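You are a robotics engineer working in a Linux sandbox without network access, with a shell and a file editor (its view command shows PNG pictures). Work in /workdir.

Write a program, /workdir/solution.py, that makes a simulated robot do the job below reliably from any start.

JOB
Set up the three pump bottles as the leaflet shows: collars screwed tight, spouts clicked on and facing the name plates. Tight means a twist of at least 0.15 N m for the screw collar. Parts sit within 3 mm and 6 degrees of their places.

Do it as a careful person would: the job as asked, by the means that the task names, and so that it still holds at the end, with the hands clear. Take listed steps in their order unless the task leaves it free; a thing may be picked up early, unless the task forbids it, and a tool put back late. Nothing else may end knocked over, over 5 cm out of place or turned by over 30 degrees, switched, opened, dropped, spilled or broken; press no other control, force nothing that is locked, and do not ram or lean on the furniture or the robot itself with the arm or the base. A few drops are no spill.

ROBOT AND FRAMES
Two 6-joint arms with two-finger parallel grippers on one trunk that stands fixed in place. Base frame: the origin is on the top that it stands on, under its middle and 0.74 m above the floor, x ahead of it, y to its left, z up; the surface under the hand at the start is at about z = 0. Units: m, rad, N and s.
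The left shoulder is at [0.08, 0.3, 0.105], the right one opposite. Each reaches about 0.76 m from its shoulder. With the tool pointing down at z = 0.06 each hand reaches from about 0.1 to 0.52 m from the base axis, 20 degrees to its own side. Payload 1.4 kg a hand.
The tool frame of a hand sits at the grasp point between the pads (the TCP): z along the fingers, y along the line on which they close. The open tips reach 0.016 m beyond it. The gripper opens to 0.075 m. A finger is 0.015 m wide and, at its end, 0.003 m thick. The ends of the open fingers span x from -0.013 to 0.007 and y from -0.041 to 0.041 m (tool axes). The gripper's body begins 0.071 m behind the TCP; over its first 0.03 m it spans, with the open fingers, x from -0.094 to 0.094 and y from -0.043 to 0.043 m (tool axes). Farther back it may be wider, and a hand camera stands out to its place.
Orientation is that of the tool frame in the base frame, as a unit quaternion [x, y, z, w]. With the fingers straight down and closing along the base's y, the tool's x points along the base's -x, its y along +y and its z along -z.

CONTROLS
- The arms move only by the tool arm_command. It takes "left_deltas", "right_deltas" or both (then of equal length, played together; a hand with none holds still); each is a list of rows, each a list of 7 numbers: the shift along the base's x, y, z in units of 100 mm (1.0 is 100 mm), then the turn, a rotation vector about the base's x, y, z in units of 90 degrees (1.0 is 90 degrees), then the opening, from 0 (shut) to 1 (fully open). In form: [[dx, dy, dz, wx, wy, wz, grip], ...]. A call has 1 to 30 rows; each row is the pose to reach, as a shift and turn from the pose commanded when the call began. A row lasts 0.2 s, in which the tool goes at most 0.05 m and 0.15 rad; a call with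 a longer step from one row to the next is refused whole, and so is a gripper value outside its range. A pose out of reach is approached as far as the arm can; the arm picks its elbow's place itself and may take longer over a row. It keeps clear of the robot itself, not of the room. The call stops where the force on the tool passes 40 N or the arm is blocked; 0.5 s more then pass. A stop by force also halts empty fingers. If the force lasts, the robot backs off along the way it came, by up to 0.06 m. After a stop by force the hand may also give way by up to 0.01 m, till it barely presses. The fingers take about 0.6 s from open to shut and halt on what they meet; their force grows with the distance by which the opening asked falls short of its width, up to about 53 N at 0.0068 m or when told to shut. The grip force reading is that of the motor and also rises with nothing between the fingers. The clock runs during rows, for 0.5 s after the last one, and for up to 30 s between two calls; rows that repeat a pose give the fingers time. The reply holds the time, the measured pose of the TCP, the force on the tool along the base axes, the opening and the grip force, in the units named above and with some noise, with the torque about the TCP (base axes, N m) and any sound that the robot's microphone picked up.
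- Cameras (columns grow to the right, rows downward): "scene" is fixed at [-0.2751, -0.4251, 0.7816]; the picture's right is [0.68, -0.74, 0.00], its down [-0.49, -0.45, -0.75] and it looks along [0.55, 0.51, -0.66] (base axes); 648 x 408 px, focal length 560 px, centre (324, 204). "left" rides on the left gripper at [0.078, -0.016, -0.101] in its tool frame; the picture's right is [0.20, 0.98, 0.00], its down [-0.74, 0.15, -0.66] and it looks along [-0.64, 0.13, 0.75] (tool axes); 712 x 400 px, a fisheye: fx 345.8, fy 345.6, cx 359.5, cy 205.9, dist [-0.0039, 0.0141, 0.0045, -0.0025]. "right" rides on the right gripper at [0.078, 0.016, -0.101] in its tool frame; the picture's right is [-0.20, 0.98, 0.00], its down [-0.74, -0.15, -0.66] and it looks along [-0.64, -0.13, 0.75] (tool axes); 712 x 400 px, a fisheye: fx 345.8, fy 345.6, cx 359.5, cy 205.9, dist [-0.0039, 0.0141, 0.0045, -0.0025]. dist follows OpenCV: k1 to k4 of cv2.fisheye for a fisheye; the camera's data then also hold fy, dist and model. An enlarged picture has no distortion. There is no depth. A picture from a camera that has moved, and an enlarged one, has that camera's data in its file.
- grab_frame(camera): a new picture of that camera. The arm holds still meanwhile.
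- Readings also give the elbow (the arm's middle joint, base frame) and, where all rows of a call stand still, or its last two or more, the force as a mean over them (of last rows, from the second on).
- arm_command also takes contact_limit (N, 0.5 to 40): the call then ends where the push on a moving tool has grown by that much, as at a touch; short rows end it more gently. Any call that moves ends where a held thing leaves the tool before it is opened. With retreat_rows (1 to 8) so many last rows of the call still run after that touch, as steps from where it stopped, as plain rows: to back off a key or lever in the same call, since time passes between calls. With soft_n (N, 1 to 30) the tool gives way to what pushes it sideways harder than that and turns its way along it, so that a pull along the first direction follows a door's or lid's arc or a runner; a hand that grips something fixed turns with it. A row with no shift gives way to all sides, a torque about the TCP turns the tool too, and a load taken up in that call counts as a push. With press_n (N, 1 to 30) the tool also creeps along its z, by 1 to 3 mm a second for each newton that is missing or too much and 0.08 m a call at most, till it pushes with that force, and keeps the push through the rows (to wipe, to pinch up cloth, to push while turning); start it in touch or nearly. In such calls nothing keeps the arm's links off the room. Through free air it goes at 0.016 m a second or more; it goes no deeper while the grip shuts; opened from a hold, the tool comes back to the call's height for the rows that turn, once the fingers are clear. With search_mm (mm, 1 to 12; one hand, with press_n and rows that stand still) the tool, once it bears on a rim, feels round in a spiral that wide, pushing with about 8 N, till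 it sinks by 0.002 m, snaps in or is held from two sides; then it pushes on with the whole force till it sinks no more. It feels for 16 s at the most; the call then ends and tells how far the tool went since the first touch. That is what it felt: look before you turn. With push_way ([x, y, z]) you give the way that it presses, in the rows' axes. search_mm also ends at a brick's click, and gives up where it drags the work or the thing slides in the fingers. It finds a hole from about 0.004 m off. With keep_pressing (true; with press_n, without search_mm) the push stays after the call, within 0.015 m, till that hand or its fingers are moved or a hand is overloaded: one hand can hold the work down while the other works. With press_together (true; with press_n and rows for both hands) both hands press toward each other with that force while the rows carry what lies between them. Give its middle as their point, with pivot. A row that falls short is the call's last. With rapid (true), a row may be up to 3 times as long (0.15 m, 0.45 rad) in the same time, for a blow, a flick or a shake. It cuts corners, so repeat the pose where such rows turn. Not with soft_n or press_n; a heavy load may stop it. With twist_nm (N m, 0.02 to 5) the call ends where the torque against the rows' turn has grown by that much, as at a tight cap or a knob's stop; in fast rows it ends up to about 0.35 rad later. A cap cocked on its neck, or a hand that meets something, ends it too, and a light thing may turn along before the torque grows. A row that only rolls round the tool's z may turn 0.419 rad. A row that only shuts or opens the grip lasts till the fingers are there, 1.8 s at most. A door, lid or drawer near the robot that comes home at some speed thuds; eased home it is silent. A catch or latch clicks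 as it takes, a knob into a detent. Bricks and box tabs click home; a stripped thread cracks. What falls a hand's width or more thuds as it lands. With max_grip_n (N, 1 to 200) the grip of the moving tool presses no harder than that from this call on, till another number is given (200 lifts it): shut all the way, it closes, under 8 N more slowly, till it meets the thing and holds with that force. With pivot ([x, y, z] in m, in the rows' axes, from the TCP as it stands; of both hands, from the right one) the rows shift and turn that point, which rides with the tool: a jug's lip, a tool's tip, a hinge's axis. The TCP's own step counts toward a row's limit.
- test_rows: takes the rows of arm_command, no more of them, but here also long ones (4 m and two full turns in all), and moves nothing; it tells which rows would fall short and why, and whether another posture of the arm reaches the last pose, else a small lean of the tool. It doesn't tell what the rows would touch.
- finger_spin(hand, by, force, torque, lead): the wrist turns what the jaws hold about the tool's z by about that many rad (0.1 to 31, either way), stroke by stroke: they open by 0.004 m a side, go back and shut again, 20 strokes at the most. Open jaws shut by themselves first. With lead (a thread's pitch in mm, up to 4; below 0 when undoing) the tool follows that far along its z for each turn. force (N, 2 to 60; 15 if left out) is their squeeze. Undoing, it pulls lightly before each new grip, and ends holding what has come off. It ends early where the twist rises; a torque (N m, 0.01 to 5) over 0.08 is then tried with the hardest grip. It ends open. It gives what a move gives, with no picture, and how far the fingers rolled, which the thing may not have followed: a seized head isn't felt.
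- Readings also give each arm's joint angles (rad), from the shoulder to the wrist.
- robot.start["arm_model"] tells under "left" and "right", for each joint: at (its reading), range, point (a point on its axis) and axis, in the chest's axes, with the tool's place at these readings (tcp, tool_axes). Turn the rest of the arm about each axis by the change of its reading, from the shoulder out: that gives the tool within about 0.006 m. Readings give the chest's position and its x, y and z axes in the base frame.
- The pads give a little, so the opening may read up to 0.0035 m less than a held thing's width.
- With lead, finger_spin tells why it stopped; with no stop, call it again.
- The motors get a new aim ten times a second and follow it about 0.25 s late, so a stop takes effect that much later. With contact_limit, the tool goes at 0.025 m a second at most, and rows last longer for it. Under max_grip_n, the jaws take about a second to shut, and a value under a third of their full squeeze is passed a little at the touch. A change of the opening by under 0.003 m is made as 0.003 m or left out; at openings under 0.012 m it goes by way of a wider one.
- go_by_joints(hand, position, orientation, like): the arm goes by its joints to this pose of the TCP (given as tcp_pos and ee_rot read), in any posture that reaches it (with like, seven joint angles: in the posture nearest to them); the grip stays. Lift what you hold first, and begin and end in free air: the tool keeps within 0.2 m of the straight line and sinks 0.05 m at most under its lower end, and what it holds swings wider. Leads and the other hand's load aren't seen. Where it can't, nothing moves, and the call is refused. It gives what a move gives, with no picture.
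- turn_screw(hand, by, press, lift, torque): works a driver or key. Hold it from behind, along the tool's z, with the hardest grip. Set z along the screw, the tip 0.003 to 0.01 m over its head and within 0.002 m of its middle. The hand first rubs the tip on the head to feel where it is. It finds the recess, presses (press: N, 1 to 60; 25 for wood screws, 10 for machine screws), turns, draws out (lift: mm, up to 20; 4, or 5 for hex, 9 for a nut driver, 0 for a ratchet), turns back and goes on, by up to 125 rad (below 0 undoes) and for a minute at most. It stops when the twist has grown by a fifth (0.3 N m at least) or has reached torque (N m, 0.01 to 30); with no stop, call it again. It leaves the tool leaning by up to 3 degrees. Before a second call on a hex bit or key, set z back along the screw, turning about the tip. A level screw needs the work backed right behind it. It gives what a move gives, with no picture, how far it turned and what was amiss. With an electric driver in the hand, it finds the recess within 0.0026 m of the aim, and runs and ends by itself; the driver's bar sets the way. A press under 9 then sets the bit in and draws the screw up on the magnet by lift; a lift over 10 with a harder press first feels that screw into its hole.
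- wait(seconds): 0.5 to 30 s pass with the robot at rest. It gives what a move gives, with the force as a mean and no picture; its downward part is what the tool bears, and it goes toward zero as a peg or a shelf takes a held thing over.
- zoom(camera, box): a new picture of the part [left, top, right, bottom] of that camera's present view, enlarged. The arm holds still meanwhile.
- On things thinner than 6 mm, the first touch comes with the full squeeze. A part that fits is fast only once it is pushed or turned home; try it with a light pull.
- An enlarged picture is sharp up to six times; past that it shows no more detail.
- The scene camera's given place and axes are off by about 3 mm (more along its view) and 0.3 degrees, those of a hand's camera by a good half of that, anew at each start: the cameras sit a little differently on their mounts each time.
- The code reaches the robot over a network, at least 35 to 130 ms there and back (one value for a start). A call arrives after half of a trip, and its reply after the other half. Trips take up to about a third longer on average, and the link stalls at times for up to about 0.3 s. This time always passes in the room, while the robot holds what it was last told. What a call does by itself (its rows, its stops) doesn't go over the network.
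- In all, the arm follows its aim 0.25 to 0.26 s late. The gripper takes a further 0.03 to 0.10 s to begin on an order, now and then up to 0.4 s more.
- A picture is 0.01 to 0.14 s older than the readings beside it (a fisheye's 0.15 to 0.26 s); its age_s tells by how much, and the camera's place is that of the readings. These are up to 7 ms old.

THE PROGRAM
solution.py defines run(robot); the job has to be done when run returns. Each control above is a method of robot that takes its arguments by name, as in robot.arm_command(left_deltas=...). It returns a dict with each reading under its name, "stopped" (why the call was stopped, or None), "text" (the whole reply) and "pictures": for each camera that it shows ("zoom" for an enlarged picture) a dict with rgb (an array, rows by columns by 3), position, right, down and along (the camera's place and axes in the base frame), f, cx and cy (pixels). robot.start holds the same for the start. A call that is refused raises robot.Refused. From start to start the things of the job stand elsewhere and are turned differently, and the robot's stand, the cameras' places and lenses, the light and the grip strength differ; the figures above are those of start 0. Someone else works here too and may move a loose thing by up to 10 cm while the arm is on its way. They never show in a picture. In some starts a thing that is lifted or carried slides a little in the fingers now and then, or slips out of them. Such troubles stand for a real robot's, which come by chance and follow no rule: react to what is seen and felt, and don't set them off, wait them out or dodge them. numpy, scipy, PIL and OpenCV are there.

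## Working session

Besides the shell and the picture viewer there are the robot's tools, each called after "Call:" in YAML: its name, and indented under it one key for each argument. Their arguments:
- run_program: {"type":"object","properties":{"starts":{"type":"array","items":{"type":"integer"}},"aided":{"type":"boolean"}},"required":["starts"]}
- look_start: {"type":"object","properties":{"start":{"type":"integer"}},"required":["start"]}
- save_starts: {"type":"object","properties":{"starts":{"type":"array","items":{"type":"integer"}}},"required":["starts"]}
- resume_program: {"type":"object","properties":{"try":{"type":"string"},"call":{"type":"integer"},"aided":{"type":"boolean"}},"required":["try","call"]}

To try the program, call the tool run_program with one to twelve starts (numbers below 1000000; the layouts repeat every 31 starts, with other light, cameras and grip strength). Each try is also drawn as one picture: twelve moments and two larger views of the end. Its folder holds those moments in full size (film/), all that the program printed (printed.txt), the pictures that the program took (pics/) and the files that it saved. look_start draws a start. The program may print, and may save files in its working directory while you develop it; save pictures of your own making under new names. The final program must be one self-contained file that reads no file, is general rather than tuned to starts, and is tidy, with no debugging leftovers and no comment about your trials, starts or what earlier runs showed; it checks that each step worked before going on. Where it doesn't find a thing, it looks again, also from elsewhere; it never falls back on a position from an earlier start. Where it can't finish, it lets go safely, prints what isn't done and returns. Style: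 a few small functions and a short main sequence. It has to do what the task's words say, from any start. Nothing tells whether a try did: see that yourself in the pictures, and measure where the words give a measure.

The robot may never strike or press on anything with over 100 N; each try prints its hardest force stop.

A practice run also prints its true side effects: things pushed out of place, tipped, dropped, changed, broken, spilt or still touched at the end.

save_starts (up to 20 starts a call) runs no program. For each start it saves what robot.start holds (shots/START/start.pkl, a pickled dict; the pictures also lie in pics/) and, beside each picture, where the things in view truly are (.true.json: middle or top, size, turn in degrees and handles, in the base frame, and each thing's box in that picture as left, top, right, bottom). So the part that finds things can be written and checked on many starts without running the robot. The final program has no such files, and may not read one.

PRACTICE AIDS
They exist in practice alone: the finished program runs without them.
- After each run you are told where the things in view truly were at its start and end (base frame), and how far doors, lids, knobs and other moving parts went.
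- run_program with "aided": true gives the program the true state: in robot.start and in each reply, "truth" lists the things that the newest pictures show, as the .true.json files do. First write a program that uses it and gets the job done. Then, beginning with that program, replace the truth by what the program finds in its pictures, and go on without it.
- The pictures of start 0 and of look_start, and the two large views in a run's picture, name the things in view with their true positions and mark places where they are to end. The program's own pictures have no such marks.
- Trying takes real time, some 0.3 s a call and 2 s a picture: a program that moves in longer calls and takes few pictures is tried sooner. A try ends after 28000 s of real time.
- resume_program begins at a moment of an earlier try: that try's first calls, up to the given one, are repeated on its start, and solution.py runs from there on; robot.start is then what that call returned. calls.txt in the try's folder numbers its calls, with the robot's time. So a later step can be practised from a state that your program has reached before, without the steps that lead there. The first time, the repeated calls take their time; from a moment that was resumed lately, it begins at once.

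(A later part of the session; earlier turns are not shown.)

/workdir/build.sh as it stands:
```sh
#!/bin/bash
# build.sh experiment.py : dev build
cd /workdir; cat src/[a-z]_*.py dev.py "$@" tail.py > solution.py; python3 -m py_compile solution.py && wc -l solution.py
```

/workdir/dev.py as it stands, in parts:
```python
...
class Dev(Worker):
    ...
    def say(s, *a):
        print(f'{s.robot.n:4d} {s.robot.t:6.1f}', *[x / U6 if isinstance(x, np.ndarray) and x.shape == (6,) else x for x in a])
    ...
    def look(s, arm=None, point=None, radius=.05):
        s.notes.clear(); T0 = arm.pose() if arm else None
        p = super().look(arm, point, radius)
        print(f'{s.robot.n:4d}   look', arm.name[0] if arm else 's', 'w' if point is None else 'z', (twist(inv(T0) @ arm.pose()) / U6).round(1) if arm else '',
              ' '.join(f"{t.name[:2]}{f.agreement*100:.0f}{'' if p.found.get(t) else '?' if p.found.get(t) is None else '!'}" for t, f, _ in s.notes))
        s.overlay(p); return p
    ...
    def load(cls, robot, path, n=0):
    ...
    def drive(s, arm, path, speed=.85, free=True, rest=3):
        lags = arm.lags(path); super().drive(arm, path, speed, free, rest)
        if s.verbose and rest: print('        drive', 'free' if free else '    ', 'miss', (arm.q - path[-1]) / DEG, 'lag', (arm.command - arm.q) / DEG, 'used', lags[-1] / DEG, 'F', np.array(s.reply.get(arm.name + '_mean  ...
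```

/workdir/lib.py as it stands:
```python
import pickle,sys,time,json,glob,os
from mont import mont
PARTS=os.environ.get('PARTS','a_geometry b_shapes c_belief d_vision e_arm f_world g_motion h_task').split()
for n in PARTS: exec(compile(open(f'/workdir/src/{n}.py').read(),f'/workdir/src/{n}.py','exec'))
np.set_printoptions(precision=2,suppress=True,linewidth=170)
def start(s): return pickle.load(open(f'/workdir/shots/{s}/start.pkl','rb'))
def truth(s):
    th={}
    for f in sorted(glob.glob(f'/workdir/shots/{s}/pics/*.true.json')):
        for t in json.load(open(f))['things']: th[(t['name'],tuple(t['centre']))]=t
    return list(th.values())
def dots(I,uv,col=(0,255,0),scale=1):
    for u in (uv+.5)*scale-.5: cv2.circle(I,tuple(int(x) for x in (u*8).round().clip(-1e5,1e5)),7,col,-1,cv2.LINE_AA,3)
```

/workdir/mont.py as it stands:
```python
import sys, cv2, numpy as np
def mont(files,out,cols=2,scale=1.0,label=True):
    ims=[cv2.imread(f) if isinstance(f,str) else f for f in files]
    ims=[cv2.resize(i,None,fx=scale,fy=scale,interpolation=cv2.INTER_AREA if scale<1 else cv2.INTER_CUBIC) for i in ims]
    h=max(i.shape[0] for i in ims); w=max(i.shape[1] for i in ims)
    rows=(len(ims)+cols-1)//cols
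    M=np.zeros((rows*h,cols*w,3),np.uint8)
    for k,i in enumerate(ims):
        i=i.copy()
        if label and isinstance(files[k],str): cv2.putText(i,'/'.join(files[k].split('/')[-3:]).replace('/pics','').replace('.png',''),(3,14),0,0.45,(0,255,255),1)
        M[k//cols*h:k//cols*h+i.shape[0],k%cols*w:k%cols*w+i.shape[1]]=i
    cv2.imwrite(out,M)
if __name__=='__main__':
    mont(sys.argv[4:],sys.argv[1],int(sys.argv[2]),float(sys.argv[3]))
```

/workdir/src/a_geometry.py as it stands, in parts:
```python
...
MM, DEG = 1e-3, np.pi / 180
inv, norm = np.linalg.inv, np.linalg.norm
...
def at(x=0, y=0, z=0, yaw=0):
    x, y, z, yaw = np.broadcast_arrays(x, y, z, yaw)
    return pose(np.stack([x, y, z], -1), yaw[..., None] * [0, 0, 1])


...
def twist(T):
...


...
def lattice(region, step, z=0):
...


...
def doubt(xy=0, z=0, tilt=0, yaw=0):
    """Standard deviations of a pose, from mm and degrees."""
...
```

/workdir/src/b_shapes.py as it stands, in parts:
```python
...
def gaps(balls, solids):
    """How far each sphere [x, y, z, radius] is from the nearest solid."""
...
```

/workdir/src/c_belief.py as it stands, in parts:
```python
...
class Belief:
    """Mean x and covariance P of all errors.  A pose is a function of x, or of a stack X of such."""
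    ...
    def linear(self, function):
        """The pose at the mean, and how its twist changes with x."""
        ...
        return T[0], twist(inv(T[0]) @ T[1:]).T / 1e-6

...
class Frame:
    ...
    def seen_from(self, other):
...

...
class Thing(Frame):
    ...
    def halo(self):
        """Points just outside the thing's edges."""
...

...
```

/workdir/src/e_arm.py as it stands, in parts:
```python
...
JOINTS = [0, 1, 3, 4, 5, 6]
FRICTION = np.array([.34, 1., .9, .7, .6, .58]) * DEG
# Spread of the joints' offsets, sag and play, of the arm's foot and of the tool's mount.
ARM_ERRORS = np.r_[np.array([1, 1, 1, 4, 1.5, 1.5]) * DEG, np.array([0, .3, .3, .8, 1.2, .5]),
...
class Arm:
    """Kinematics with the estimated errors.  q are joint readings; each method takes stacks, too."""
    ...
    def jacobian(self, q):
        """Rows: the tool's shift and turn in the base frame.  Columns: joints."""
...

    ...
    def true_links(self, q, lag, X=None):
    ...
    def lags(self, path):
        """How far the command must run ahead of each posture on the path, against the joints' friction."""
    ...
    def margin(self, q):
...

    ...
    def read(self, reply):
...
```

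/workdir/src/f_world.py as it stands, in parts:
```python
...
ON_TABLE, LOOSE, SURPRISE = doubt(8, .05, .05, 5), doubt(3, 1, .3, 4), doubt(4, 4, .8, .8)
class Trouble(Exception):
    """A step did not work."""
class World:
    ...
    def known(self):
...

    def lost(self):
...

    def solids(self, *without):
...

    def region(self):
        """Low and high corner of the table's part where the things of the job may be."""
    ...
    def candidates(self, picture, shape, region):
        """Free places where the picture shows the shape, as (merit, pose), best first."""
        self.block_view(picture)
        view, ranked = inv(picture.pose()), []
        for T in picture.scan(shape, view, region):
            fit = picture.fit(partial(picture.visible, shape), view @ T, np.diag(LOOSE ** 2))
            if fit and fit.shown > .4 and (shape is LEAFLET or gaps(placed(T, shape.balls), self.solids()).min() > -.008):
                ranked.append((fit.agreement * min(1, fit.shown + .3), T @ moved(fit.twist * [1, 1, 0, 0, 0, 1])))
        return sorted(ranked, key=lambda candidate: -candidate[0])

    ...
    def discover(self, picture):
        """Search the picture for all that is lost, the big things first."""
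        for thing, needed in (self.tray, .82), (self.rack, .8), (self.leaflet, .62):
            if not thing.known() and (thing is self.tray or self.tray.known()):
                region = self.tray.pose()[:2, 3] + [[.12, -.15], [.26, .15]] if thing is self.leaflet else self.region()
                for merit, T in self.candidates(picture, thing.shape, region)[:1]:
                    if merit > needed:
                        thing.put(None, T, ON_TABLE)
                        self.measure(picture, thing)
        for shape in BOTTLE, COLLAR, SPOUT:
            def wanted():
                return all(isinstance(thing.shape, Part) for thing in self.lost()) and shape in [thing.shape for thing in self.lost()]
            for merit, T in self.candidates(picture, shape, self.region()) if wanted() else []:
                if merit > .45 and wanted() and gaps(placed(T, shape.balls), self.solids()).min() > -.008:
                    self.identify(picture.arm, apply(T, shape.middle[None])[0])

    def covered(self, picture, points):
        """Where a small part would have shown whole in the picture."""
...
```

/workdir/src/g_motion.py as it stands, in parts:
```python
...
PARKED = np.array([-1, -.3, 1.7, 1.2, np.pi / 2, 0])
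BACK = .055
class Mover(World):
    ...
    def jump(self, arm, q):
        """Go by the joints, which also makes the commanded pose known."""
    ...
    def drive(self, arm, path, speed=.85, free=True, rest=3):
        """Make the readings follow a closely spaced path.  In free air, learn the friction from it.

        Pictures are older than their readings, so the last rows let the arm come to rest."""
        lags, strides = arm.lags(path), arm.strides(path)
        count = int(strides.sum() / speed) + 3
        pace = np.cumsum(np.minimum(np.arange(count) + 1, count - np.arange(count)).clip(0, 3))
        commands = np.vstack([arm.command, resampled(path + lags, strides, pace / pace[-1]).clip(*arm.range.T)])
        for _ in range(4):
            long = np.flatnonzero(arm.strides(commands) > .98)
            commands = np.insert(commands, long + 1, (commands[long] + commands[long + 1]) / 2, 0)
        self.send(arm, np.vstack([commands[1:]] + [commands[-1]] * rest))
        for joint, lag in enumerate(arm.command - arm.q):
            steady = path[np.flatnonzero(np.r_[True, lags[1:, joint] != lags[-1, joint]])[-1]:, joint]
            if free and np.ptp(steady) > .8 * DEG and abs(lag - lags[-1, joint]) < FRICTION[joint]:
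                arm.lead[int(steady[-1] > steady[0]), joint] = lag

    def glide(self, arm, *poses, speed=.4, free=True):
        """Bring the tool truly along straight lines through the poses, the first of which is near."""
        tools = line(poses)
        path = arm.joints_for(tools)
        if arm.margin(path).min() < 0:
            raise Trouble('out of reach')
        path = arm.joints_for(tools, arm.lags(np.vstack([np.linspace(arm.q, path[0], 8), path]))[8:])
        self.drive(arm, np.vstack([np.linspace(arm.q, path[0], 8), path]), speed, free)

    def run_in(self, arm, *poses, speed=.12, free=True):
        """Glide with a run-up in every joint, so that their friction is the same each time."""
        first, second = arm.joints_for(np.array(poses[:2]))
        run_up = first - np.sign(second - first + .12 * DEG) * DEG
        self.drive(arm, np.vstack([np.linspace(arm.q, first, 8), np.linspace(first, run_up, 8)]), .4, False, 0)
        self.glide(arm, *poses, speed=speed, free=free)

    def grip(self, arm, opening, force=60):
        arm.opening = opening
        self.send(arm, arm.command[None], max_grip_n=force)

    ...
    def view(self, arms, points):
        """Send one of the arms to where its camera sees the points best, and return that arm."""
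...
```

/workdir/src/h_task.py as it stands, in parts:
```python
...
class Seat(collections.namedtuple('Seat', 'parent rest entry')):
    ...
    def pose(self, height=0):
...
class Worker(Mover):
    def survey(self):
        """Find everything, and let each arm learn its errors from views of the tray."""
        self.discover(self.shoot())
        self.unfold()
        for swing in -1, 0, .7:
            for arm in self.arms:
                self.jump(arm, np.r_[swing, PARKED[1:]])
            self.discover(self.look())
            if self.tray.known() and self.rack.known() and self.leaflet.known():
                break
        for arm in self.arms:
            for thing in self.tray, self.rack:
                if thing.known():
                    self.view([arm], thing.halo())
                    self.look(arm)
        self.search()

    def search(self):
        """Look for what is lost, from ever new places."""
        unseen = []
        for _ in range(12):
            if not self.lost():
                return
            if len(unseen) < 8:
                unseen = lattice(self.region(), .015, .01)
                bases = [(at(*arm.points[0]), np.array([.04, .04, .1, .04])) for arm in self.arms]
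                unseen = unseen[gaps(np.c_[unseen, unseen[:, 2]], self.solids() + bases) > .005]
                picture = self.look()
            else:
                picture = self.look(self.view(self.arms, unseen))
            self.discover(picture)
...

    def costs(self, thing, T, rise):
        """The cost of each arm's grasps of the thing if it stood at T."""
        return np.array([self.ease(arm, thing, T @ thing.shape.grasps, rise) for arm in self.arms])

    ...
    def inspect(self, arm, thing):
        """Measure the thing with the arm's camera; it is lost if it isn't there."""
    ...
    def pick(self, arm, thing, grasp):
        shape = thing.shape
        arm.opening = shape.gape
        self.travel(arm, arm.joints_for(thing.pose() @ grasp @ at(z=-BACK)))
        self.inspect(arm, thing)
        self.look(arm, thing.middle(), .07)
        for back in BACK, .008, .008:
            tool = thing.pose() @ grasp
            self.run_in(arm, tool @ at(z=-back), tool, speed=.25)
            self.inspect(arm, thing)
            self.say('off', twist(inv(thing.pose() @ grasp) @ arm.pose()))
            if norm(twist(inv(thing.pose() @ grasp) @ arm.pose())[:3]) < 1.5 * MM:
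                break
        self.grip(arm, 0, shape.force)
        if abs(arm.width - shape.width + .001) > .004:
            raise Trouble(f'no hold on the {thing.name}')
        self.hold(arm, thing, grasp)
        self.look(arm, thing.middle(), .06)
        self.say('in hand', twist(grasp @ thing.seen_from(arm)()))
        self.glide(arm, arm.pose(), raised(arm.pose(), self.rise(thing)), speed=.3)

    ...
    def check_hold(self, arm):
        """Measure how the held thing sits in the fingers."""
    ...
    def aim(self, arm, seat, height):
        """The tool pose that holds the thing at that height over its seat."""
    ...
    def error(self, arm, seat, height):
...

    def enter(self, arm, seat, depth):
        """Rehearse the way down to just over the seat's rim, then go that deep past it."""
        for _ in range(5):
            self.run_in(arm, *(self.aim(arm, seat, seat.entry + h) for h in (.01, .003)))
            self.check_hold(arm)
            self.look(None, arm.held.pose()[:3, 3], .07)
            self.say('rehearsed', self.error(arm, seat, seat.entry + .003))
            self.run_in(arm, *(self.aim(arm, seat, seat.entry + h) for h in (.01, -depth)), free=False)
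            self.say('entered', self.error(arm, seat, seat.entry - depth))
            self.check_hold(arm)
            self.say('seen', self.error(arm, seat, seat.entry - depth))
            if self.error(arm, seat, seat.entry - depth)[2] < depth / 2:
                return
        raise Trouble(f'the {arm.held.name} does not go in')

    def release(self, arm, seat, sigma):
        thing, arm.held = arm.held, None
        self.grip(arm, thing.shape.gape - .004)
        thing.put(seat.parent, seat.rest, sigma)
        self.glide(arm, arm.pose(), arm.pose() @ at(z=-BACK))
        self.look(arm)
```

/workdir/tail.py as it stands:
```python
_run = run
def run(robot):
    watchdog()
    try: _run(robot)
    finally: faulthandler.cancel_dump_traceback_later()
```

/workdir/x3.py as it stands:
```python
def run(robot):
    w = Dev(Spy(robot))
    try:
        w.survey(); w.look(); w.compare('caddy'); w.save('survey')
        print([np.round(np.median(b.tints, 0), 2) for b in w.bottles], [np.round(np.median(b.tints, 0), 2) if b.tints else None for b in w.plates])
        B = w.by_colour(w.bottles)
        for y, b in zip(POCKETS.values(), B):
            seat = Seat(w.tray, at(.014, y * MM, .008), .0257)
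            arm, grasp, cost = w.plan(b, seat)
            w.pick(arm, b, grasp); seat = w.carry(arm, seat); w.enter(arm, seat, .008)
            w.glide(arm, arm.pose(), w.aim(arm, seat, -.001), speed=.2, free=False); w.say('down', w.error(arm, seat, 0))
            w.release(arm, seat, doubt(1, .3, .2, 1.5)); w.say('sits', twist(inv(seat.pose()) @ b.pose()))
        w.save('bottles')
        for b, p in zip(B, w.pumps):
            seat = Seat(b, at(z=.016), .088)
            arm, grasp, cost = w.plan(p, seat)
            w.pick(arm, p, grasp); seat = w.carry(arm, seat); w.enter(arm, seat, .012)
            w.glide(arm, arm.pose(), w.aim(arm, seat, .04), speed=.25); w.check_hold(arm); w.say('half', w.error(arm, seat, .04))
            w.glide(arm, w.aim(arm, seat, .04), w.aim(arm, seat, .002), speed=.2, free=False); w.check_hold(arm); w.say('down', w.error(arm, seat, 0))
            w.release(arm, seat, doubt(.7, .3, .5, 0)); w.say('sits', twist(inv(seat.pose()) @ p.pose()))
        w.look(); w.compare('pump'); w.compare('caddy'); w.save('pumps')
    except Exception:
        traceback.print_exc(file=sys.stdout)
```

```bash
cd /workdir && cat > t_k2.py <<'EOF'
from lib import *
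D=pickle.load(open('runs/013_start7/fr.pkl','rb')); st=start(7)
for arm in 'right','left':
    a=Arm(Belief(),st,arm); E=[d for d in D if d['arm']==arm and d['F'] is not None]
    A=np.vstack([inv(a.jacobian(d['q1']).T)[:3]*(d['goal']-d['q1']) for d in E]); F=np.concatenate([d['F'] for d in E])
    A2=np.vstack([inv(a.jacobian(d['q1']).T)[:3]*d['s'] for d in E]); C=np.tile(np.eye(3),(len(E),1))
    for M in np.c_[A,C],np.c_[A2,C],np.c_[A,A2,C]:
        k=np.linalg.lstsq(M,F,rcond=None)[0]; print(arm,k,'rms',F.std().round(2),(F-M@k).std().round(2))
EOF
python3 t_k2.py
```

```text
right [-50.78 -46.43 -47.5    4.89   0.78  -2.17   0.15  -0.04   0.02] rms 3.79 1.18
right [-0.35 -0.92 -0.9  -0.1  -0.13 -0.03 -0.02 -0.08 -0.59] rms 3.79 0.41
right [-13.52  32.83 -13.42  22.41  13.86  -2.95  -0.27  -1.47  -0.67  -0.4   -0.25  -0.     0.35   0.24  -0.34] rms 3.79 0.37
left [-53.24 -48.21 -49.41  -5.93   2.95  -9.96   0.21  -0.32   0.13] rms 3.51 0.94
left [-0.31 -0.85 -0.77 -0.09 -0.09 -0.1  -0.   -0.05 -0.35] rms 3.51 0.33
left [-9.97  1.24 -4.43 13.51 24.63  1.28 -0.25 -0.86 -0.7  -0.27 -0.35 -0.11  0.04 -0.07 -0.23] rms 3.51 0.32
```

```bash
cd /workdir && cat > ed.py <<'EOF'
def sub(f,a,b):
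    f='/workdir/src/'+f+'.py' if '.' not in f else f
    s=open(f).read(); assert s.count(a)==1,(f,a,s.count(a)); open(f,'w').write(s.replace(a,b))
def between(f,a,b,new):
    f='/workdir/src/'+f+'.py' if '.' not in f else f
    s=open(f).read(); assert s.count(a)==1,(f,a,s.count(a)); i=s.index(a); j=s.index(b,i+1) if b else len(s); open(f,'w').write(s[:i]+new+s[j:])
EOF
python3 - <<'EOF'
from ed import *
between('g_motion','''        for joint, lag in enumerate(arm.command - arm.q):''','    def glide','''        for joint, miss in enumerate((path[-1] - arm.q).clip(-FRICTION, FRICTION) * free):
            if np.ptp(path[:, joint]) > .15 * DEG:
                arm.lead[:, joint] += miss * np.where(arm.lead[:, joint] == lags[-1, joint], .45, .25)

''')
between('g_motion','    def run_in','    def grip','''    def settle(self, arm, goal, tip, tolerance, hover=0):
        """Bring a frame that rides with the tool to an upright goal, or that high over it on the shoulder's arc.

        Each joint that moves stops a little at random, so as few as will do are nudged.  True if none was."""
        for nudges in range(6):
            tools = arm.true_links(arm.q + 1e-5 * np.eye(7, 6, -1), arm.command - arm.q)[-1]
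            errors = twist(inv(goal) @ tools @ tip)
            arc = (errors[2] - errors[0]) / (errors[2, 2] - errors[0, 2]) * [1, 1, 0, 1, 1, 1]
            errors = (errors - errors[:, 2:3] * arc - [0, 0, hover, 0, 0, 0]) / tolerance
            J = (errors[1:] - errors[0]).T / 1e-5 * np.array(list(itertools.product([0, 1], repeat=6)))[:, None]
            steps = -np.linalg.pinv(J) @ errors[0]
            left = ((errors[0] + (J @ steps[..., None])[..., 0]) ** 2).sum(1) + ((J * SCATTER) ** 2).sum((1, 2))
            best = np.where(arm.margin(arm.q + steps) > 0, left + 2 * J.any((1, 2)), np.inf).argmin()
            self.say('settle', errors[0] * tolerance, (steps[best] / DEG).round(2).tolist())
            if best == 0:
                break
            self.drive(arm, np.linspace(arm.q, arm.q + steps[best], 2), rest=2)
        return nudges == 0

    def sink(self, arm, depth):
        """Lower the tool with the shoulder alone, which keeps it on a known arc."""
        turn = -depth / arm.jacobian(arm.q)[2, 1]
        self.drive(arm, np.linspace(arm.q, arm.q + turn * np.eye(6)[1], 20), .05, False)

''')
sub('e_arm','''FRICTION = np.array([.34, 1., .9, .7, .6, .58]) * DEG
''','''FRICTION, SCATTER = np.array([.34, .95, .92, .78, .63, .6]) * DEG, .16 * DEG
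STIFFNESS = np.array([80, 80, 80, 10, 10, 10])
''')
between('h_task','''        for back in BACK, .008, .008:''','        self.grip(arm, 0, shape.force)','''        self.glide(arm, arm.pose(), thing.pose() @ grasp @ at(z=-BACK / 2), thing.pose() @ grasp, speed=.25)
        for _ in range(3):
            self.inspect(arm, thing)
            if self.settle(arm, thing.pose() @ shape.centre, inv(grasp) @ shape.centre, doubt(.8, .7, 1, 1.5)):
                break
''')
between('h_task','    def enter','    def release','''    def enter(self, arm, seat, depth, tolerance):
        """Line the held thing up just over the seat's rim, then let it sink that deep past it."""
        for _ in range(6):
            self.glide(arm, arm.pose(), self.aim(arm, seat, seat.entry + .007), speed=.2)
            for _ in range(3):
                self.check_hold(arm)
                if self.settle(arm, seat.pose(seat.entry), arm.held.seen_from(arm)(), tolerance, .004):
                    break
            self.sink(arm, self.error(arm, seat, seat.entry - depth)[2])
            self.say('entered', self.error(arm, seat, seat.entry - depth))
            self.check_hold(arm)
            self.say('seen', self.error(arm, seat, seat.entry - depth))
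            if self.error(arm, seat, seat.entry - depth)[2] < depth / 2:
                return
        raise Trouble(f'the {arm.held.name} does not go in')

''')
between('h_task','''        for swing in -1, 0, .7:''','    def costs','''        for arm in self.arms:
            self.jump(arm, PARKED)
        self.search(self.things[:3])
        for arm, thing in itertools.product(self.arms, (self.tray, self.rack)):
            self.look(self.view([arm], thing.halo()))
        self.search(self.things)

    def search(self, wanted):
        """Look from ever new places until none of these things is lost."""
        unseen = []
        for _ in range(14):
            if all(thing.known() for thing in wanted):
                return
            if len(unseen) < 8:
                unseen = lattice(self.region(), .015, .01)
                bases = [(at(*arm.points[0]), np.array([.04, .04, .1, .04])) for arm in self.arms]
                unseen = unseen[gaps(np.c_[unseen, unseen[:, 2]], self.solids() + bases) > .005]
                picture = self.look()
            else:
                picture = self.look(self.view(self.arms, unseen))
            self.discover(picture)
            unseen = unseen[~self.covered(picture, unseen)]
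        raise Trouble(f'found no {self.lost()[0].name}')

''')
sub('f_world','(self.tray, .82)','(self.tray, .76)')
sub('f_world','''            fit = picture.fit(partial(picture.visible, shape), view @ T, np.diag(LOOSE ** 2))
''','''            J = self.belief.linear(lambda X: inv(picture.pose(X)) @ T)[1] * (not self.tray.known())
            fit = picture.fit(partial(picture.visible, shape), view @ T, J @ self.belief.P @ J.T + np.diag(LOOSE ** 2))
''')
EOF
sed -i 's/w.enter(arm, seat, .008)/w.enter(arm, seat, .008, doubt(.6, 1.5, 1, 1))/; s/w.enter(arm, seat, .012)/w.enter(arm, seat, .012, doubt(1.2, 1.5, 1, 10))/' x3.py; ./build.sh x3.py
```

```text
1221 solution.py
```

Call:
run_program:
  starts: [7,2]
  aided: true

```text
start 7: the program ran to its end; ended at 355 s after 229 calls; force stops 0; side effects: none; picture: runs/014_start7/film.png
truly, at the start (base frame, m): blue square bottle middle [0.175, -0.174, 0.052], turned 12.0 degrees; white pump middle [0.42, 0.214, 0.072], turned 93.0 degrees; blue name plate middle [0.361, 0.139, 0.024], turned -87.0 degrees; cream square bottle middle [0.451, -0.023, 0.052], turned 163.0 degrees; white pump middle [0.358, 0.211, 0.072], turned 93.0 degrees; cream name plate middle [0.299, 0.136, 0.024], turned -87.0 degrees; red square bottle middle [0.289, -0.33, 0.052], turned 94.0 degrees; white pump middle [0.296, 0.208, 0.072], turned 93.0 degrees; red name plate middle [0.423, 0.142, 0.024], turned -87.0 degrees; screw collar middle [0.131, -0.015, 0.008], turned 103.0 degrees; pump spout middle [0.158, 0.184, 0.011], turned 120.0 degrees; screw collar middle [0.127, 0.062, 0.008], turned -85.0 degrees; pump spout middle [0.235, -0.08, 0.011], turned 124.0 degrees; screw collar middle [0.487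, 0.118, 0.008], turned -75.0 degrees; pump spout middle [0.352, -0.238, 0.011], turned 23.0 degrees; medium hair roller middle [0.363, 0.311, 0.031], turned 90.0 degrees
truly, at the end (base frame, m): blue square bottle middle [0.353, 0.034, 0.06], turned -90.0 degrees; white pump middle [0.353, -0.116, 0.086], turned 30.0 degrees; blue name plate middle [0.362, 0.139, 0.024], turned -87.0 degrees; cream square bottle middle [0.353, -0.04, 0.06], turned -179.0 degrees; white pump middle [0.353, -0.041, 0.086], turned 76.0 degrees; cream name plate middle [0.3, 0.136, 0.024], turned -87.0 degrees; red square bottle middle [0.353, -0.116, 0.06], turned 180.0 degrees; white pump middle [0.353, 0.035, 0.086], turned 107.0 degrees; screw collar middle [0.131, -0.015, 0.008], turned 103.0 degrees; pump spout middle [0.158, 0.184, 0.011], turned 120.0 degrees; screw collar middle [0.127, 0.062, 0.008], turned -85.0 degrees; pump spout middle [0.235, -0.08, 0.011], turned 124.0 degrees; pump spout middle [0.352, -0.238, 0.011], turned 23.0 degrees; bottle caddy middle [0.34, -0.04, 0.017], turned -90.0 degrees; toy duck middle [0.21, -0.52, 0.021], turned -60.0 degrees; orange bath cup middle [0.125, -0.525, 0.017], turned 90.0 degrees
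red [ 0.63 -0.47  8.72 -0.09  1.06 -0.11]
 212   look l z [-0.  0.  0.  0. -0.  0.] fi45! fi99 bo45? pu86 sp42!
 212  332.3 seen [ 0.55 -0.27  8.51 -0.16  1.   -0.03]
 214   look l z [-0.1  0.   0.2 -0.1 -0.  -0. ] fi90 fi98 bo54 pu77 sp65
 214  334.8 settle [-0.39  0.1   3.59  0.12  1.13  0.12] [0.0, 0.0, 0.83, -0.71, 0.0, 0.0]
 215  336.9 settle [-0.22  0.24  3.91  0.11  1.21  0.11] [0.0, -1.77, 3.98, -2.93, 0.0, 0.0]
 216  338.5 settle [-1.55  0.26 -1.55  0.27  0.07 -0.02] [0.0, 0.0, 0.0, 0.0, 0.0, 0.0]
 217   look l z [-0.   0.3  0.1 -0.1 -0.   0. ] fi91 fi94 bo43? pu77 sp67
 217  338.5 settle [-1.68  0.57 -1.62  0.35  0.2   0.  ] [0.0, 0.0, -0.0, -0.35, 0.0, 0.4]
 218  340.6 settle [ 0.97  0.46 -1.68  0.16 -0.23 -0.01] [0.0, 0.0, 0.0, 0.0, 0.0, 0.0]
 219   look l z [ 0.   0.1  0.  -0.   0.   0. ] fi92 fi93 bo49? pu79 sp72
 219  340.6 settle [ 0.8   0.63 -1.55  0.08 -0.04  0.1 ] [0.0, 0.0, 0.0, 0.0, 0.0, 0.0]
 220  344.2 entered [ 2.97  0.36  0.48 -0.15  0.8   0.18]
 221   look l z [ 0. -0. -0. -0.  0. -0.] fi92 fi98 bo45! pu85 sp41!
 221  344.2 seen [ 2.92  0.33  0.69 -0.14  0.72  0.28]
 223   look l z [-0.  -0.5 -0.2 -0.   0.1 -0. ] fi92 fi97 bo47! pu98 pu82 sp33!
 223  347.1 half [-1.04  0.19 -0.05  0.18 -0.02 -0.14]
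 225   look l z [ 0.3 -0.8 -1.5  0.4  0.1  0.2] fi91 fi95 bo71 bo89 pu93 pu82 sp73
 225  350.1 down [ 0.96 -0.97  5.01 -0.36 -0.56 -0.38]
 228   look l w [-0.4 -0.7 -0.3  0.   0.1 -0. ] tr74? fi89 fi83 bo100 bo88 pu60 pu78 pu70 sp82
 228  353.9 sits [ 0.25  0.02  0.26 -0.15  0.27 -0.  ]
 229   look s w  tr97 ra92 bo88 bo93 bo94 pu62 pu76 co99 co100 sp81 sp88 sp82 na77
      true white pump [ 353. -116.   86.] [0.024, 0.148] yaw 30.0 tilt 0 | est [ 352.64 -113.43   24.17    0.02    0.07  -60.08]
      true white pump [353. -41.  86.] [0.024, 0.148] yaw 76.0 tilt 0 | est [353.06 -39.01  23.69  -0.22  -0.12 -14.85]
      true white pump [353.  35.  86.] [0.024, 0.148] yaw 107.0 tilt 0 | est [353.28  36.03  24.1   -0.5   -0.13  14.44]
      true pump spout [158. 184.  11.] [0.0, 0.023] yaw 120.0 tilt 0 | est [146.12 179.65   0.09   0.    -0.06  30.15]
      true pump spout [235. -80.  11.] [0.0, 0.023] yaw 124.0 tilt 0 | est [222.58 -85.05   0.21   0.05  -0.11  33.66]
      true pump spout [ 352. -238.   11.] [0.0, 0.023] yaw 23.0 tilt 0 | est [ 345.37 -222.97    0.13   -0.03   -0.01  -67.06]
      true bottle caddy [340. -40.  17.] [0.0, 0.034] yaw -90.0 tilt 0 | est [353.57 -38.57   7.67  -0.19  -0.12  90.15]
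 229  353.9 CHECKPOINT pumps

start 2: the program ran to its end; ended at 376 s after 235 calls; force stops 0; side effects: none; picture: runs/014_start2/film.png
truly, at the start (base frame, m): blue square bottle middle [0.101, -0.109, 0.052], turned -127.0 degrees; white pump middle [0.468, 0.215, 0.072], turned 91.0 degrees; blue name plate middle [0.407, 0.142, 0.024], turned -89.0 degrees; cream square bottle middle [0.457, -0.285, 0.052], turned -145.0 degrees; white pump middle [0.406, 0.214, 0.072], turned 91.0 degrees; cream name plate middle [0.345, 0.141, 0.024], turned -89.0 degrees; red square bottle middle [0.326, -0.197, 0.052], turned -2.0 degrees; white pump middle [0.344, 0.213, 0.072], turned 91.0 degrees; red name plate middle [0.469, 0.143, 0.024], turned -89.0 degrees; screw collar middle [0.171, -0.062, 0.008], turned 71.0 degrees; pump spout middle [0.185, 0.169, 0.011], turned 122.0 degrees; screw collar middle [0.465, 0.062, 0.008], turned 137.0 degrees; pump spout middle [0.486, -0.014, 0.011], turned 165.0 degrees; screw collar middle [0.269, 0.132, 0.008], turned 31.0 degrees; pump spout middle [0.496, -0.101, 0.011], turned -46.0 degrees; medium hair roller middle [0.363, 0.311, 0.031], turned 90.0 degrees
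truly, at the end (base frame, m): blue square bottle middle [0.354, 0.034, 0.06], turned -89.0 degrees; white pump middle [0.353, -0.114, 0.086], turned 60.0 degrees; cream square bottle middle [0.354, -0.041, 0.06], turned -90.0 degrees; white pump middle [0.354, -0.041, 0.086], turned 105.0 degrees; red square bottle middle [0.353, -0.116, 0.06], turned 0.0 degrees; white pump middle [0.355, 0.035, 0.086], turned 75.0 degrees; red name plate middle [0.469, 0.142, 0.024], turned -89.0 degrees; screw collar middle [0.171, -0.062, 0.008], turned 71.0 degrees; pump spout middle [0.185, 0.169, 0.011], turned 122.0 degrees; screw collar middle [0.465, 0.062, 0.008], turned 137.0 degrees; pump spout middle [0.486, -0.014, 0.011], turned 165.0 degrees; screw collar middle [0.269, 0.132, 0.008], turned 31.0 degrees; pump spout middle [0.496, -0.101, 0.011], turned -46.0 degrees; bottle caddy middle [0.34, -0.04, 0.017], turned -90.0 degrees; toy duck middle [0.21, -0.52, 0.021], turned -60.0 degrees; orange bath cup middle [0.125, -0.525, 0.017], turned 90.0 degrees
7 sp83 sp82
 213  343.3 settle [-0.83  0.49 -0.98  0.41  0.9   0.22] [0.0, -0.0, 0.0, -0.33, 0.0, 0.32]
 214  345.8 settle [ 0.54  0.87 -0.14  0.26  0.8   0.22] [0.0, 0.0, 0.0, 0.0, 0.0, 0.0]
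 216   look l z [ 0.1 -0.4  0.4  0.   0.  -0. ] fi100 fi98 ra98 pu97
 216  348.1 in hand [-0.71  0.61 -0.81  0.06  0.04 -0.57]
 218   look l z [ 0.5  0.   0.  -0.   0.  -0. ] fi91 fi97 ra100 pu90
 220   look l w [-0.1  1.9  1.3 -0.  -0.1 -0.1] tr94? fi87 fi97 pu84
 221   look l z [ 0.6 -0.2 -0.4 -0.   0.   0. ] fi92 fi95 pu89 sp75
 223   look l z [ 0.2 -0.5  0.1  0.1  0.  -0.1] fi91 fi98 bo41? pu93 sp59
 223  358.9 settle [-4.2  -0.57 -1.33  0.21  0.88  0.17] [0.0, -0.0, 0.0, -0.6, 0.0, -1.05]
 224  361.2 settle [-1.24 -0.58 -0.21  0.59  0.35 -0.53] [0.0, 0.0, 0.0, 0.0, 0.0, 0.0]
 225   look l z [ 0.5 -0.8  0.  -0.1 -0.1  0.1] fi91 fi93 bo53 pu91 sp80
 225  361.2 settle [-1.65 -0.79 -0.48  0.67  0.23 -0.49] [0.0, 0.0, 0.0, 0.0, 0.0, 0.0]
 226  364.9 entered [-1.01 -0.86 -3.87  1.5   1.69 -0.59]
 227   look l z [-0.4 -0.1  0.7 -0.1  0.1  0. ] fi91 fi97 bo81 pu90 sp74
 227  364.9 seen [-0.54 -1.   -4.19  1.61  1.78 -0.48]
 229   look l z [ 0.1  0.  -1.3  0.2  0.1  0. ] fi91 fi99 bo73 pu88 pu87 sp86
 229  367.8 half [-1.   -1.82 -1.3   0.19  0.49 -0.37]
 231   look l z [ 0.1 -0.3 -0.6  0.1 -0.   0. ] fi92 fi97 bo83 bo88 pu94 pu91
 231  371.1 down [ 1.08  0.22  2.46 -0.28 -0.16  0.28]
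 234   look l w [ 0.2  0.1 -0.  -0.2  0.   0.1] tr75? fi88 fi80 bo88 bo90 pu97 pu82 pu65 sp70 sp82
 234  375.2 sits [ 0.07 -0.04  0.14 -0.1   0.23  0.  ]
 235   look s w  tr79 ra94 bo89 bo81 pu65 pu41! co80 sp71 sp62 sp80
      true white pump [ 353. -114.   86.] [0.024, 0.148] yaw 60.0 tilt 0 | est [ 351.42 -114.55   23.92   -0.31   -0.07  -29.99]
      true white pump [354. -41.  86.] [0.024, 0.148] yaw 105.0 tilt 0 | est [352.36 -40.42  24.    -0.18  -0.05  15.89]
      true white pump [355.  35.  86.] [0.024, 0.148] yaw 75.0 tilt 0 | est [352.7   36.1   24.1   -0.16   0.06 -15.  ]
      true pump spout [185. 169.  11.] [0.0, 0.023] yaw 122.0 tilt 0 | est [170.5  162.69   0.15   0.01  -0.08  33.69]
      true pump spout [486. -14.  11.] [0.0, 0.023] yaw 165.0 tilt 0 | est [480.35 -27.02   0.11   0.07  -0.02  74.57]
      true pump spout [ 496. -101.   11.] [0.0, 0.023] yaw -46.0 tilt 0 | est [ 504.85  -89.12    0.04   -0.1     0.03 -135.12]
      true bottle caddy [340. -40.  17.] [0.0, 0.034] yaw -90.0 tilt 0 | est [352.39 -40.55   7.69  -0.64   0.29  90.89]
 235  375.2 CHECKPOINT pumps
```

```bash
cd /workdir && grep -v "look\|true\|identify" runs/014_start7/printed.txt | sed 's/, 0.0/,./g; s/, -0.0/,./g' | cut -c1-120 | sed -n '1,150p'
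```

```text
  23   45.3 CHECKPOINT survey
[array([ 0.7 , -0.15]), array([-0.32,  0.34]), array([ 0.08, -0.16])] [array([ 0.17, -0.27]), array([-0.04,  0.1 ]), arr
  23   45.3 plan bottle [ 174. -171.   -0.] right tilt 20 cost 1.41 0.1s
  28   53.7 settle [ 0.87  0.96 -0.48  0.24  0.2   0.52] [0.0,.,.,.,.,.]
  30   56.2 in hand [ 0.81  0.7   1.91  0.66 -0.67 -0.19]
  37   67.6 settle [ 2.43 -2.72  2.7  -1.22 -1.02 -0.13] [0.0, 0.42,., -0.75,., -0.49]
  38   69.8 settle [ 1.   -0.41 -4.09 -0.57 -0.44  0.42] [0.0, -0.56,.,.,., 0.78]
  39   71.4 settle [ 0.85  0.02 -3.76 -0.54 -0.56  0.05] [0.0, -0.52,.,.,., 0.62]
  40   73.0 settle [ 0.01  0.44 -3.63 -0.4  -0.21 -0.73] [0.0, -0.5,.,.,.,.]
  41   74.6 settle [ 0.15  0.45 -3.55 -0.41 -0.22 -0.74] [0.0, -0.49,.,.,.,.]
  42   76.2 settle [ 0.34  0.23 -3.49 -0.41 -0.21 -0.86] [0.0, -0.48,.,.,.,.]
  44   77.8 settle [ 0.04  0.47 -3.54 -0.65  0.01 -0.96] [0.0, -0.49,.,.,., -0.16]
  45   80.0 settle [ 0.33  0.78  0.21 -0.63 -0.15 -0.85] [0.0,.,.,.,.,.]
  46   80.0 settle [ 0.42  0.72  0.17 -0.41 -0.19 -0.9 ] [0.0,.,.,.,.,.]
  47   83.1 entered [ 0.68 -0.04  3.14 -0.75 -0.53 -1.02]
  48   83.1 seen [ 0.85  0.16  3.56 -0.7  -0.42 -0.91]
  49   85.8 down [ 0.93 -0.06  0.68  0.06 -0.28 -0.07]
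  52   89.3 sits [ 0.55 -1.64 -0.03  0.17  0.05 -0.4 ]
  52   89.3 plan bottle [451. -21.  -0.] right tilt 20 cost 2.03 0.1s
  57   98.0 settle [-1.96 -0.23  6.99 -0.19  0.23 -0.  ] [0.0,., 1.62, -1.83, -0.39, 0.32]
  58  100.3 settle [-1.42  1.19 -2.1  -0.63 -0.66 -0.13] [0.0,., -0.43,.,.,.]
  59  101.9 settle [ 0.59  0.97  0.46 -0.58 -0.85 -0.21] [0.0,.,.,.,.,.]
  60  101.9 settle [ 1.04  0.35  1.   -0.54 -0.88 -0.28] [0.0,.,.,.,.,.]
  62  104.6 in hand [-3.53  0.33 -0.54  0.25  0.71 -0.13]
  69  113.6 settle [-1.69  4.17  0.2   1.27  0.56  0.58] [0.0,.,., -0.86, 0.43, 0.44]
  70  115.9 settle [ 0.2   0.58 -0.05  0.63  0.15  0.31] [0.0,.,.,.,.,.]
  71  115.9 settle [ 0.32  0.42 -0.06  0.51  0.42  0.28] [0.0,.,.,.,.,.]
  72  119.1 entered [-0.7   0.71  1.7   0.92  0.89 -0.1 ]
  73  119.1 seen [-0.84  0.39  1.67  1.05  1.16 -0.14]
  74  122.0 down [-0.46  0.15  0.41 -0.28  0.04  0.02]
  77  125.2 sits [-1.02  0.63  0.21 -0.09 -0.1   0.47]
  77  125.2 plan bottle [ 288. -328.   -0.] right tilt 10 cost 0.82 0.1s
  82  133.8 settle [ 2.04 -0.41  0.8  -0.24 -0.08 -0.02] [0.0, 0.23,., 0.48,.,.]
  83  136.0 settle [-1.87  0.49 -1.8  -0.13  0.64  0.06] [0.0, -0.54,., -0.45,.,.]
  84  137.6 settle [ 1.27 -0.11  1.9  -0.14  0.18 -0.01] [0.0, 0.54,., 0.28,.,.]
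  85  139.2 settle [-1.95  0.44 -1.01 -0.2   0.64 -0.07] [0.0, -0.31,., -0.47,.,.]
  86  140.8 settle [ 2.78  0.06  1.74 -0.29 -0.34  0.01] [0.0, 0.49,., 0.65,., -0.51]
  87  142.4 settle [-0.1   0.56 -1.32 -0.35  0.24  0.18] [0.0, -0.38,.,.,., -0.39]
  89  144.0 settle [-0.51 -0.25 -0.04 -0.47  0.23  0.9 ] [0.0,.,.,.,.,.]
  91  146.3 in hand [ 1.58  0.67  0.08  0.23 -0.72 -0.61]
  98  157.4 settle [-1.45  0.91 -1.16  0.76  0.68 -0.12] [0.0,., -0.39,.,., 0.36]
  99  159.9 settle [-1.17 -0.71  0.01  0.66  0.69 -0.17] [0.0,.,.,., -0.32,.]
 100  161.5 settle [ 0.86 -0.22  0.74  0.77  0.29 -0.27] [0.0,.,.,.,.,.]
 101  161.5 settle [ 0.97 -0.38  0.93  0.89  0.42 -0.33] [0.0,.,.,.,.,.]
 102  165.3 entered [ 1.4  -0.38  7.12  0.94  0.61 -0.43]
 103  165.3 seen [ 1.03 -0.8   7.24  0.8   0.37 -0.5 ]
 105  168.1 settle [-0.03 -1.02  2.8   0.83  0.79 -0.17] [0.0, 0.5,.,.,., 0.68]
 106  170.6 settle [-1.23  0.08  2.87  0.91  0.76 -0.67] [0.0, 0.5,.,., -0.34, -0.89]
 107  172.2 settle [ 0.23  0.73 -0.03  1.15  0.51  0.21] [0.0,.,.,.,.,.]
 108  172.2 settle [0.49 0.85 0.05 1.2  0.42 0.27] [0.0,.,.,.,.,.]
 109  175.6 entered [-0.18  1.2   1.04  1.92  1.06  0.44]
 110  175.6 seen [-0.2   0.8   0.95  1.86  1.25  0.36]
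 111  178.6 down [-1.29  0.55  0.93 -0.09  0.1  -0.36]
 114  181.8 sits [-1.21  1.1   0.16 -0.11 -0.07  0.07]
 114  181.8 CHECKPOINT bottles
 114  181.8 plan pump [297. 211.  10.] left tilt 30 cost 2.52 0.3s
 121  198.8 settle [-1.76  2.21 -0.28  0.27  0.28  0.22] [0.39,.,., -0.57,.,.]
 122  201.4 settle [-0.38  0.7  -1.23  0.48 -0.22  0.3 ] [0.0, -0.29,.,., -0.31, -0.54]
 123  203.0 settle [ 0.33  0.38  0.56  0.29 -0.29 -0.29] [0.0,.,.,.,.,.]
 124  203.0 settle [-0.2  -0.21 -0.04  0.29 -0.42 -0.41] [0.0,.,.,.,.,.]
 126  206.0 in hand [-0.29 -0.67  0.34 -0.09  0.35  0.54]
 133  216.8 settle [ 1.44  2.06 -0.13  1.54  0.38  0.13] [0.0, -2.04, 2.9, -2.39,., 1.32]
 134  219.1 settle [-1.2   0.05 -0.96  0.08  0.5   1.17] [0.0,.,.,.,.,.]
 135  219.1 settle [-1.14  0.21 -1.1   0.06  0.46  0.95] [0.0,.,.,.,.,.]
 136  222.7 entered [-1.31 -0.63  1.81  1.06  1.24  0.9 ]
 137  222.7 seen [-0.93 -0.57  1.91  0.97  1.03  0.85]
 139  225.6 half [-2.77  3.92 -2.57  1.62  1.24 -0.03]
 141  229.2 down [ 0.91 -0.63  1.91 -0.56 -0.34 -0.38]
 144  233.1 sits [-0.16  0.44 -0.04 -0.54 -0.27 -0.  ]
 144  233.1 plan pump [359. 213.  10.] left tilt 30 cost 2.35 0.3s
 149  241.0 settle [ 0.87  2.86  1.27 -0.01  0.15  0.59] [0.59, 0.27,.,.,.,.]
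 150  243.6 settle [-0.1   0.96 -1.17  0.04  0.11  0.22] [0.0, -0.22,.,., -0.39, -0.49]
 151  245.1 settle [-0.64 -0.97  0.08 -0.3   0.2  -0.52] [0.0,.,.,.,.,.]
 152  245.1 settle [-0.74 -1.1  -0.32 -0.25  0.14 -0.4 ] [0.0,.,.,., 0.34, -0.25]
 153  247.8 settle [-0.6  -0.33 -0.39  0.15 -0.22 -0.63] [0.0,.,.,.,.,.]
 154  247.8 settle [-0.83 -0.85 -0.22  0.05 -0.14 -0.66] [0.0,.,.,.,.,.]
 156  250.9 in hand [ 0.54 -0.88  0.8  -0.14  0.14  0.77]
 163  261.8 settle [-0.85 -1.24 -3.08  0.32  1.03 -0.06] [0.0, -0.42,.,.,., -0.91]
 164  264.0 settle [-0.35 -0.02 -1.92  0.65  0.78 -0.53] [0.0,.,.,.,.,.]
 165  264.0 settle [-0.48  0.11 -2.07  0.52  0.88 -0.6 ] [0.0,.,.,.,.,.]
 166  267.4 entered [-0.83  0.31  2.91  1.09  1.91 -0.59]
 167  267.4 seen [-0.87  0.34  2.75  1.06  1.79 -0.69]
 169  270.4 half [-1.71 -0.28 -1.72  0.53  0.42 -0.36]
 171  273.7 down [-0.76 -0.6   0.73  0.15  0.24 -0.2 ]
 174  277.6 sits [-0.28 -0.35 -0.03  0.01  0.02  0.  ]
 174  277.6 plan pump [421. 215.  10.] left tilt 40 cost 3.59 0.3s
 179  285.6 settle [-0.97 -0.23  1.93  0.09  0.19 -0.23] [0.0, 0.42,., -0.24,., -0.37]
 180  287.7 settle [-0.77  0.46 -0.2   0.36  0.1  -0.32] [0.0,.,.,.,.,.]
 181  287.7 settle [-0.83  0.58 -0.45  0.33  0.05 -0.35] [0.0,.,.,.,.,.]
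 183  290.3 in hand [ 0.23 -0.44  0.43 -0.26  0.13  0.64]
 190  300.8 settle [ 0.85 -0.75 -2.66 -0.19  1.03  0.8 ] [0.0, -2.62, 4.03, -2.73,., -0.39]
 191  302.9 settle [-0.8  -1.32 -1.54 -0.18  0.19  0.73] [0.0,.,.,.,.,.]
 192  302.9 settle [-0.75 -1.2  -1.96 -0.15  0.16  0.85] [0.0,., -0.25,.,., -0.53]
 193  305.1 settle [ 4.2   0.36  5.78  0.27 -0.25  0.44] [0.0,., 0.93,.,.,.]
 194  306.7 settle [-1.23 -1.14 -1.63  0.2   0.02  0.35] [0.0,., -0.27,.,., -0.43]
 195  308.3 settle [-1.35 -0.48 -1.4   0.38  0.08  0.31] [0.0,.,.,.,.,.]
 196  308.3 settle [-1.05 -0.68 -1.4   0.5   0.29  0.49] [0.0,.,.,.,.,.]
 197  311.8 entered [ 2.46 -0.21  7.1   0.62  0.51  0.11]
 198  311.8 seen [2.64 0.21 7.08 0.62 0.5  0.25]
 200  314.4 settle [ 0.61 -0.21  7.19  0.08  1.03  0.01] [0.0,., 1.5, -1.01,.,.]
 201  316.6 settle [ 0.08 -0.21 -0.01  0.13  0.61  0.05] [0.0,.,.,.,.,.]
 202  316.6 settle [ 0.03 -0.13  0.01  0.08  0.68  0.18] [0.0,.,.,.,.,.]
 203  320.1 entered [ 1.18 -0.46  7.61 -0.09  0.87  0.04]
 204  320.1 seen [ 1.16 -0.44  7.77 -0.11  0.97 -0.04]
 206  322.6 settle [ 1.65 -0.1  -0.7   0.14  0.74  0.02] [0.0,.,.,.,.,.]
 207  326.1 entered [ 2.19 -0.39  8.   -0.04  1.18  0.05]
 208  326.1 seen [ 2.17 -0.19  8.16 -0.15  1.23 -0.01]
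 210  328.6 settle [-0.22  0.29  2.44  0.22  1.01 -0.02] [0.0,.,.,.,.,.]
 211  332.3 entered [ 0.63 -0.47  8.72 -0.09  1.06 -0.11]
 212  332.3 seen [ 0.55 -0.27  8.51 -0.16  1.   -0.03]
 214  334.8 settle [-0.39  0.1   3.59  0.12  1.13  0.12] [0.0,., 0.83, -0.71,.,.]
 215  336.9 settle [-0.22  0.24  3.91  0.11  1.21  0.11] [0.0, -1.77, 3.98, -2.93,.,.]
 216  338.5 settle [-1.55  0.26 -1.55  0.27  0.07 -0.02] [0.0,.,.,.,.,.]
 217  338.5 settle [-1.68  0.57 -1.62  0.35  0.2   0.  ] [0.0,.,., -0.35,., 0.4]
 218  340.6 settle [ 0.97  0.46 -1.68  0.16 -0.23 -0.01] [0.0,.,.,.,.,.]
 219  340.6 settle [ 0.8   0.63 -1.55  0.08 -0.04  0.1 ] [0.0,.,.,.,.,.]
 220  344.2 entered [ 2.97  0.36  0.48 -0.15  0.8   0.18]
 221  344.2 seen [ 2.92  0.33  0.69 -0.14  0.72  0.28]
 223  347.1 half [-1.04  0.19 -0.05  0.18 -0.02 -0.14]
 225  350.1 down [ 0.96 -0.97  5.01 -0.36 -0.56 -0.38]
 228  353.9 sits [ 0.25  0.02  0.26 -0.15  0.27 -0.  ]
 229  353.9 CHECKPOINT pumps
```

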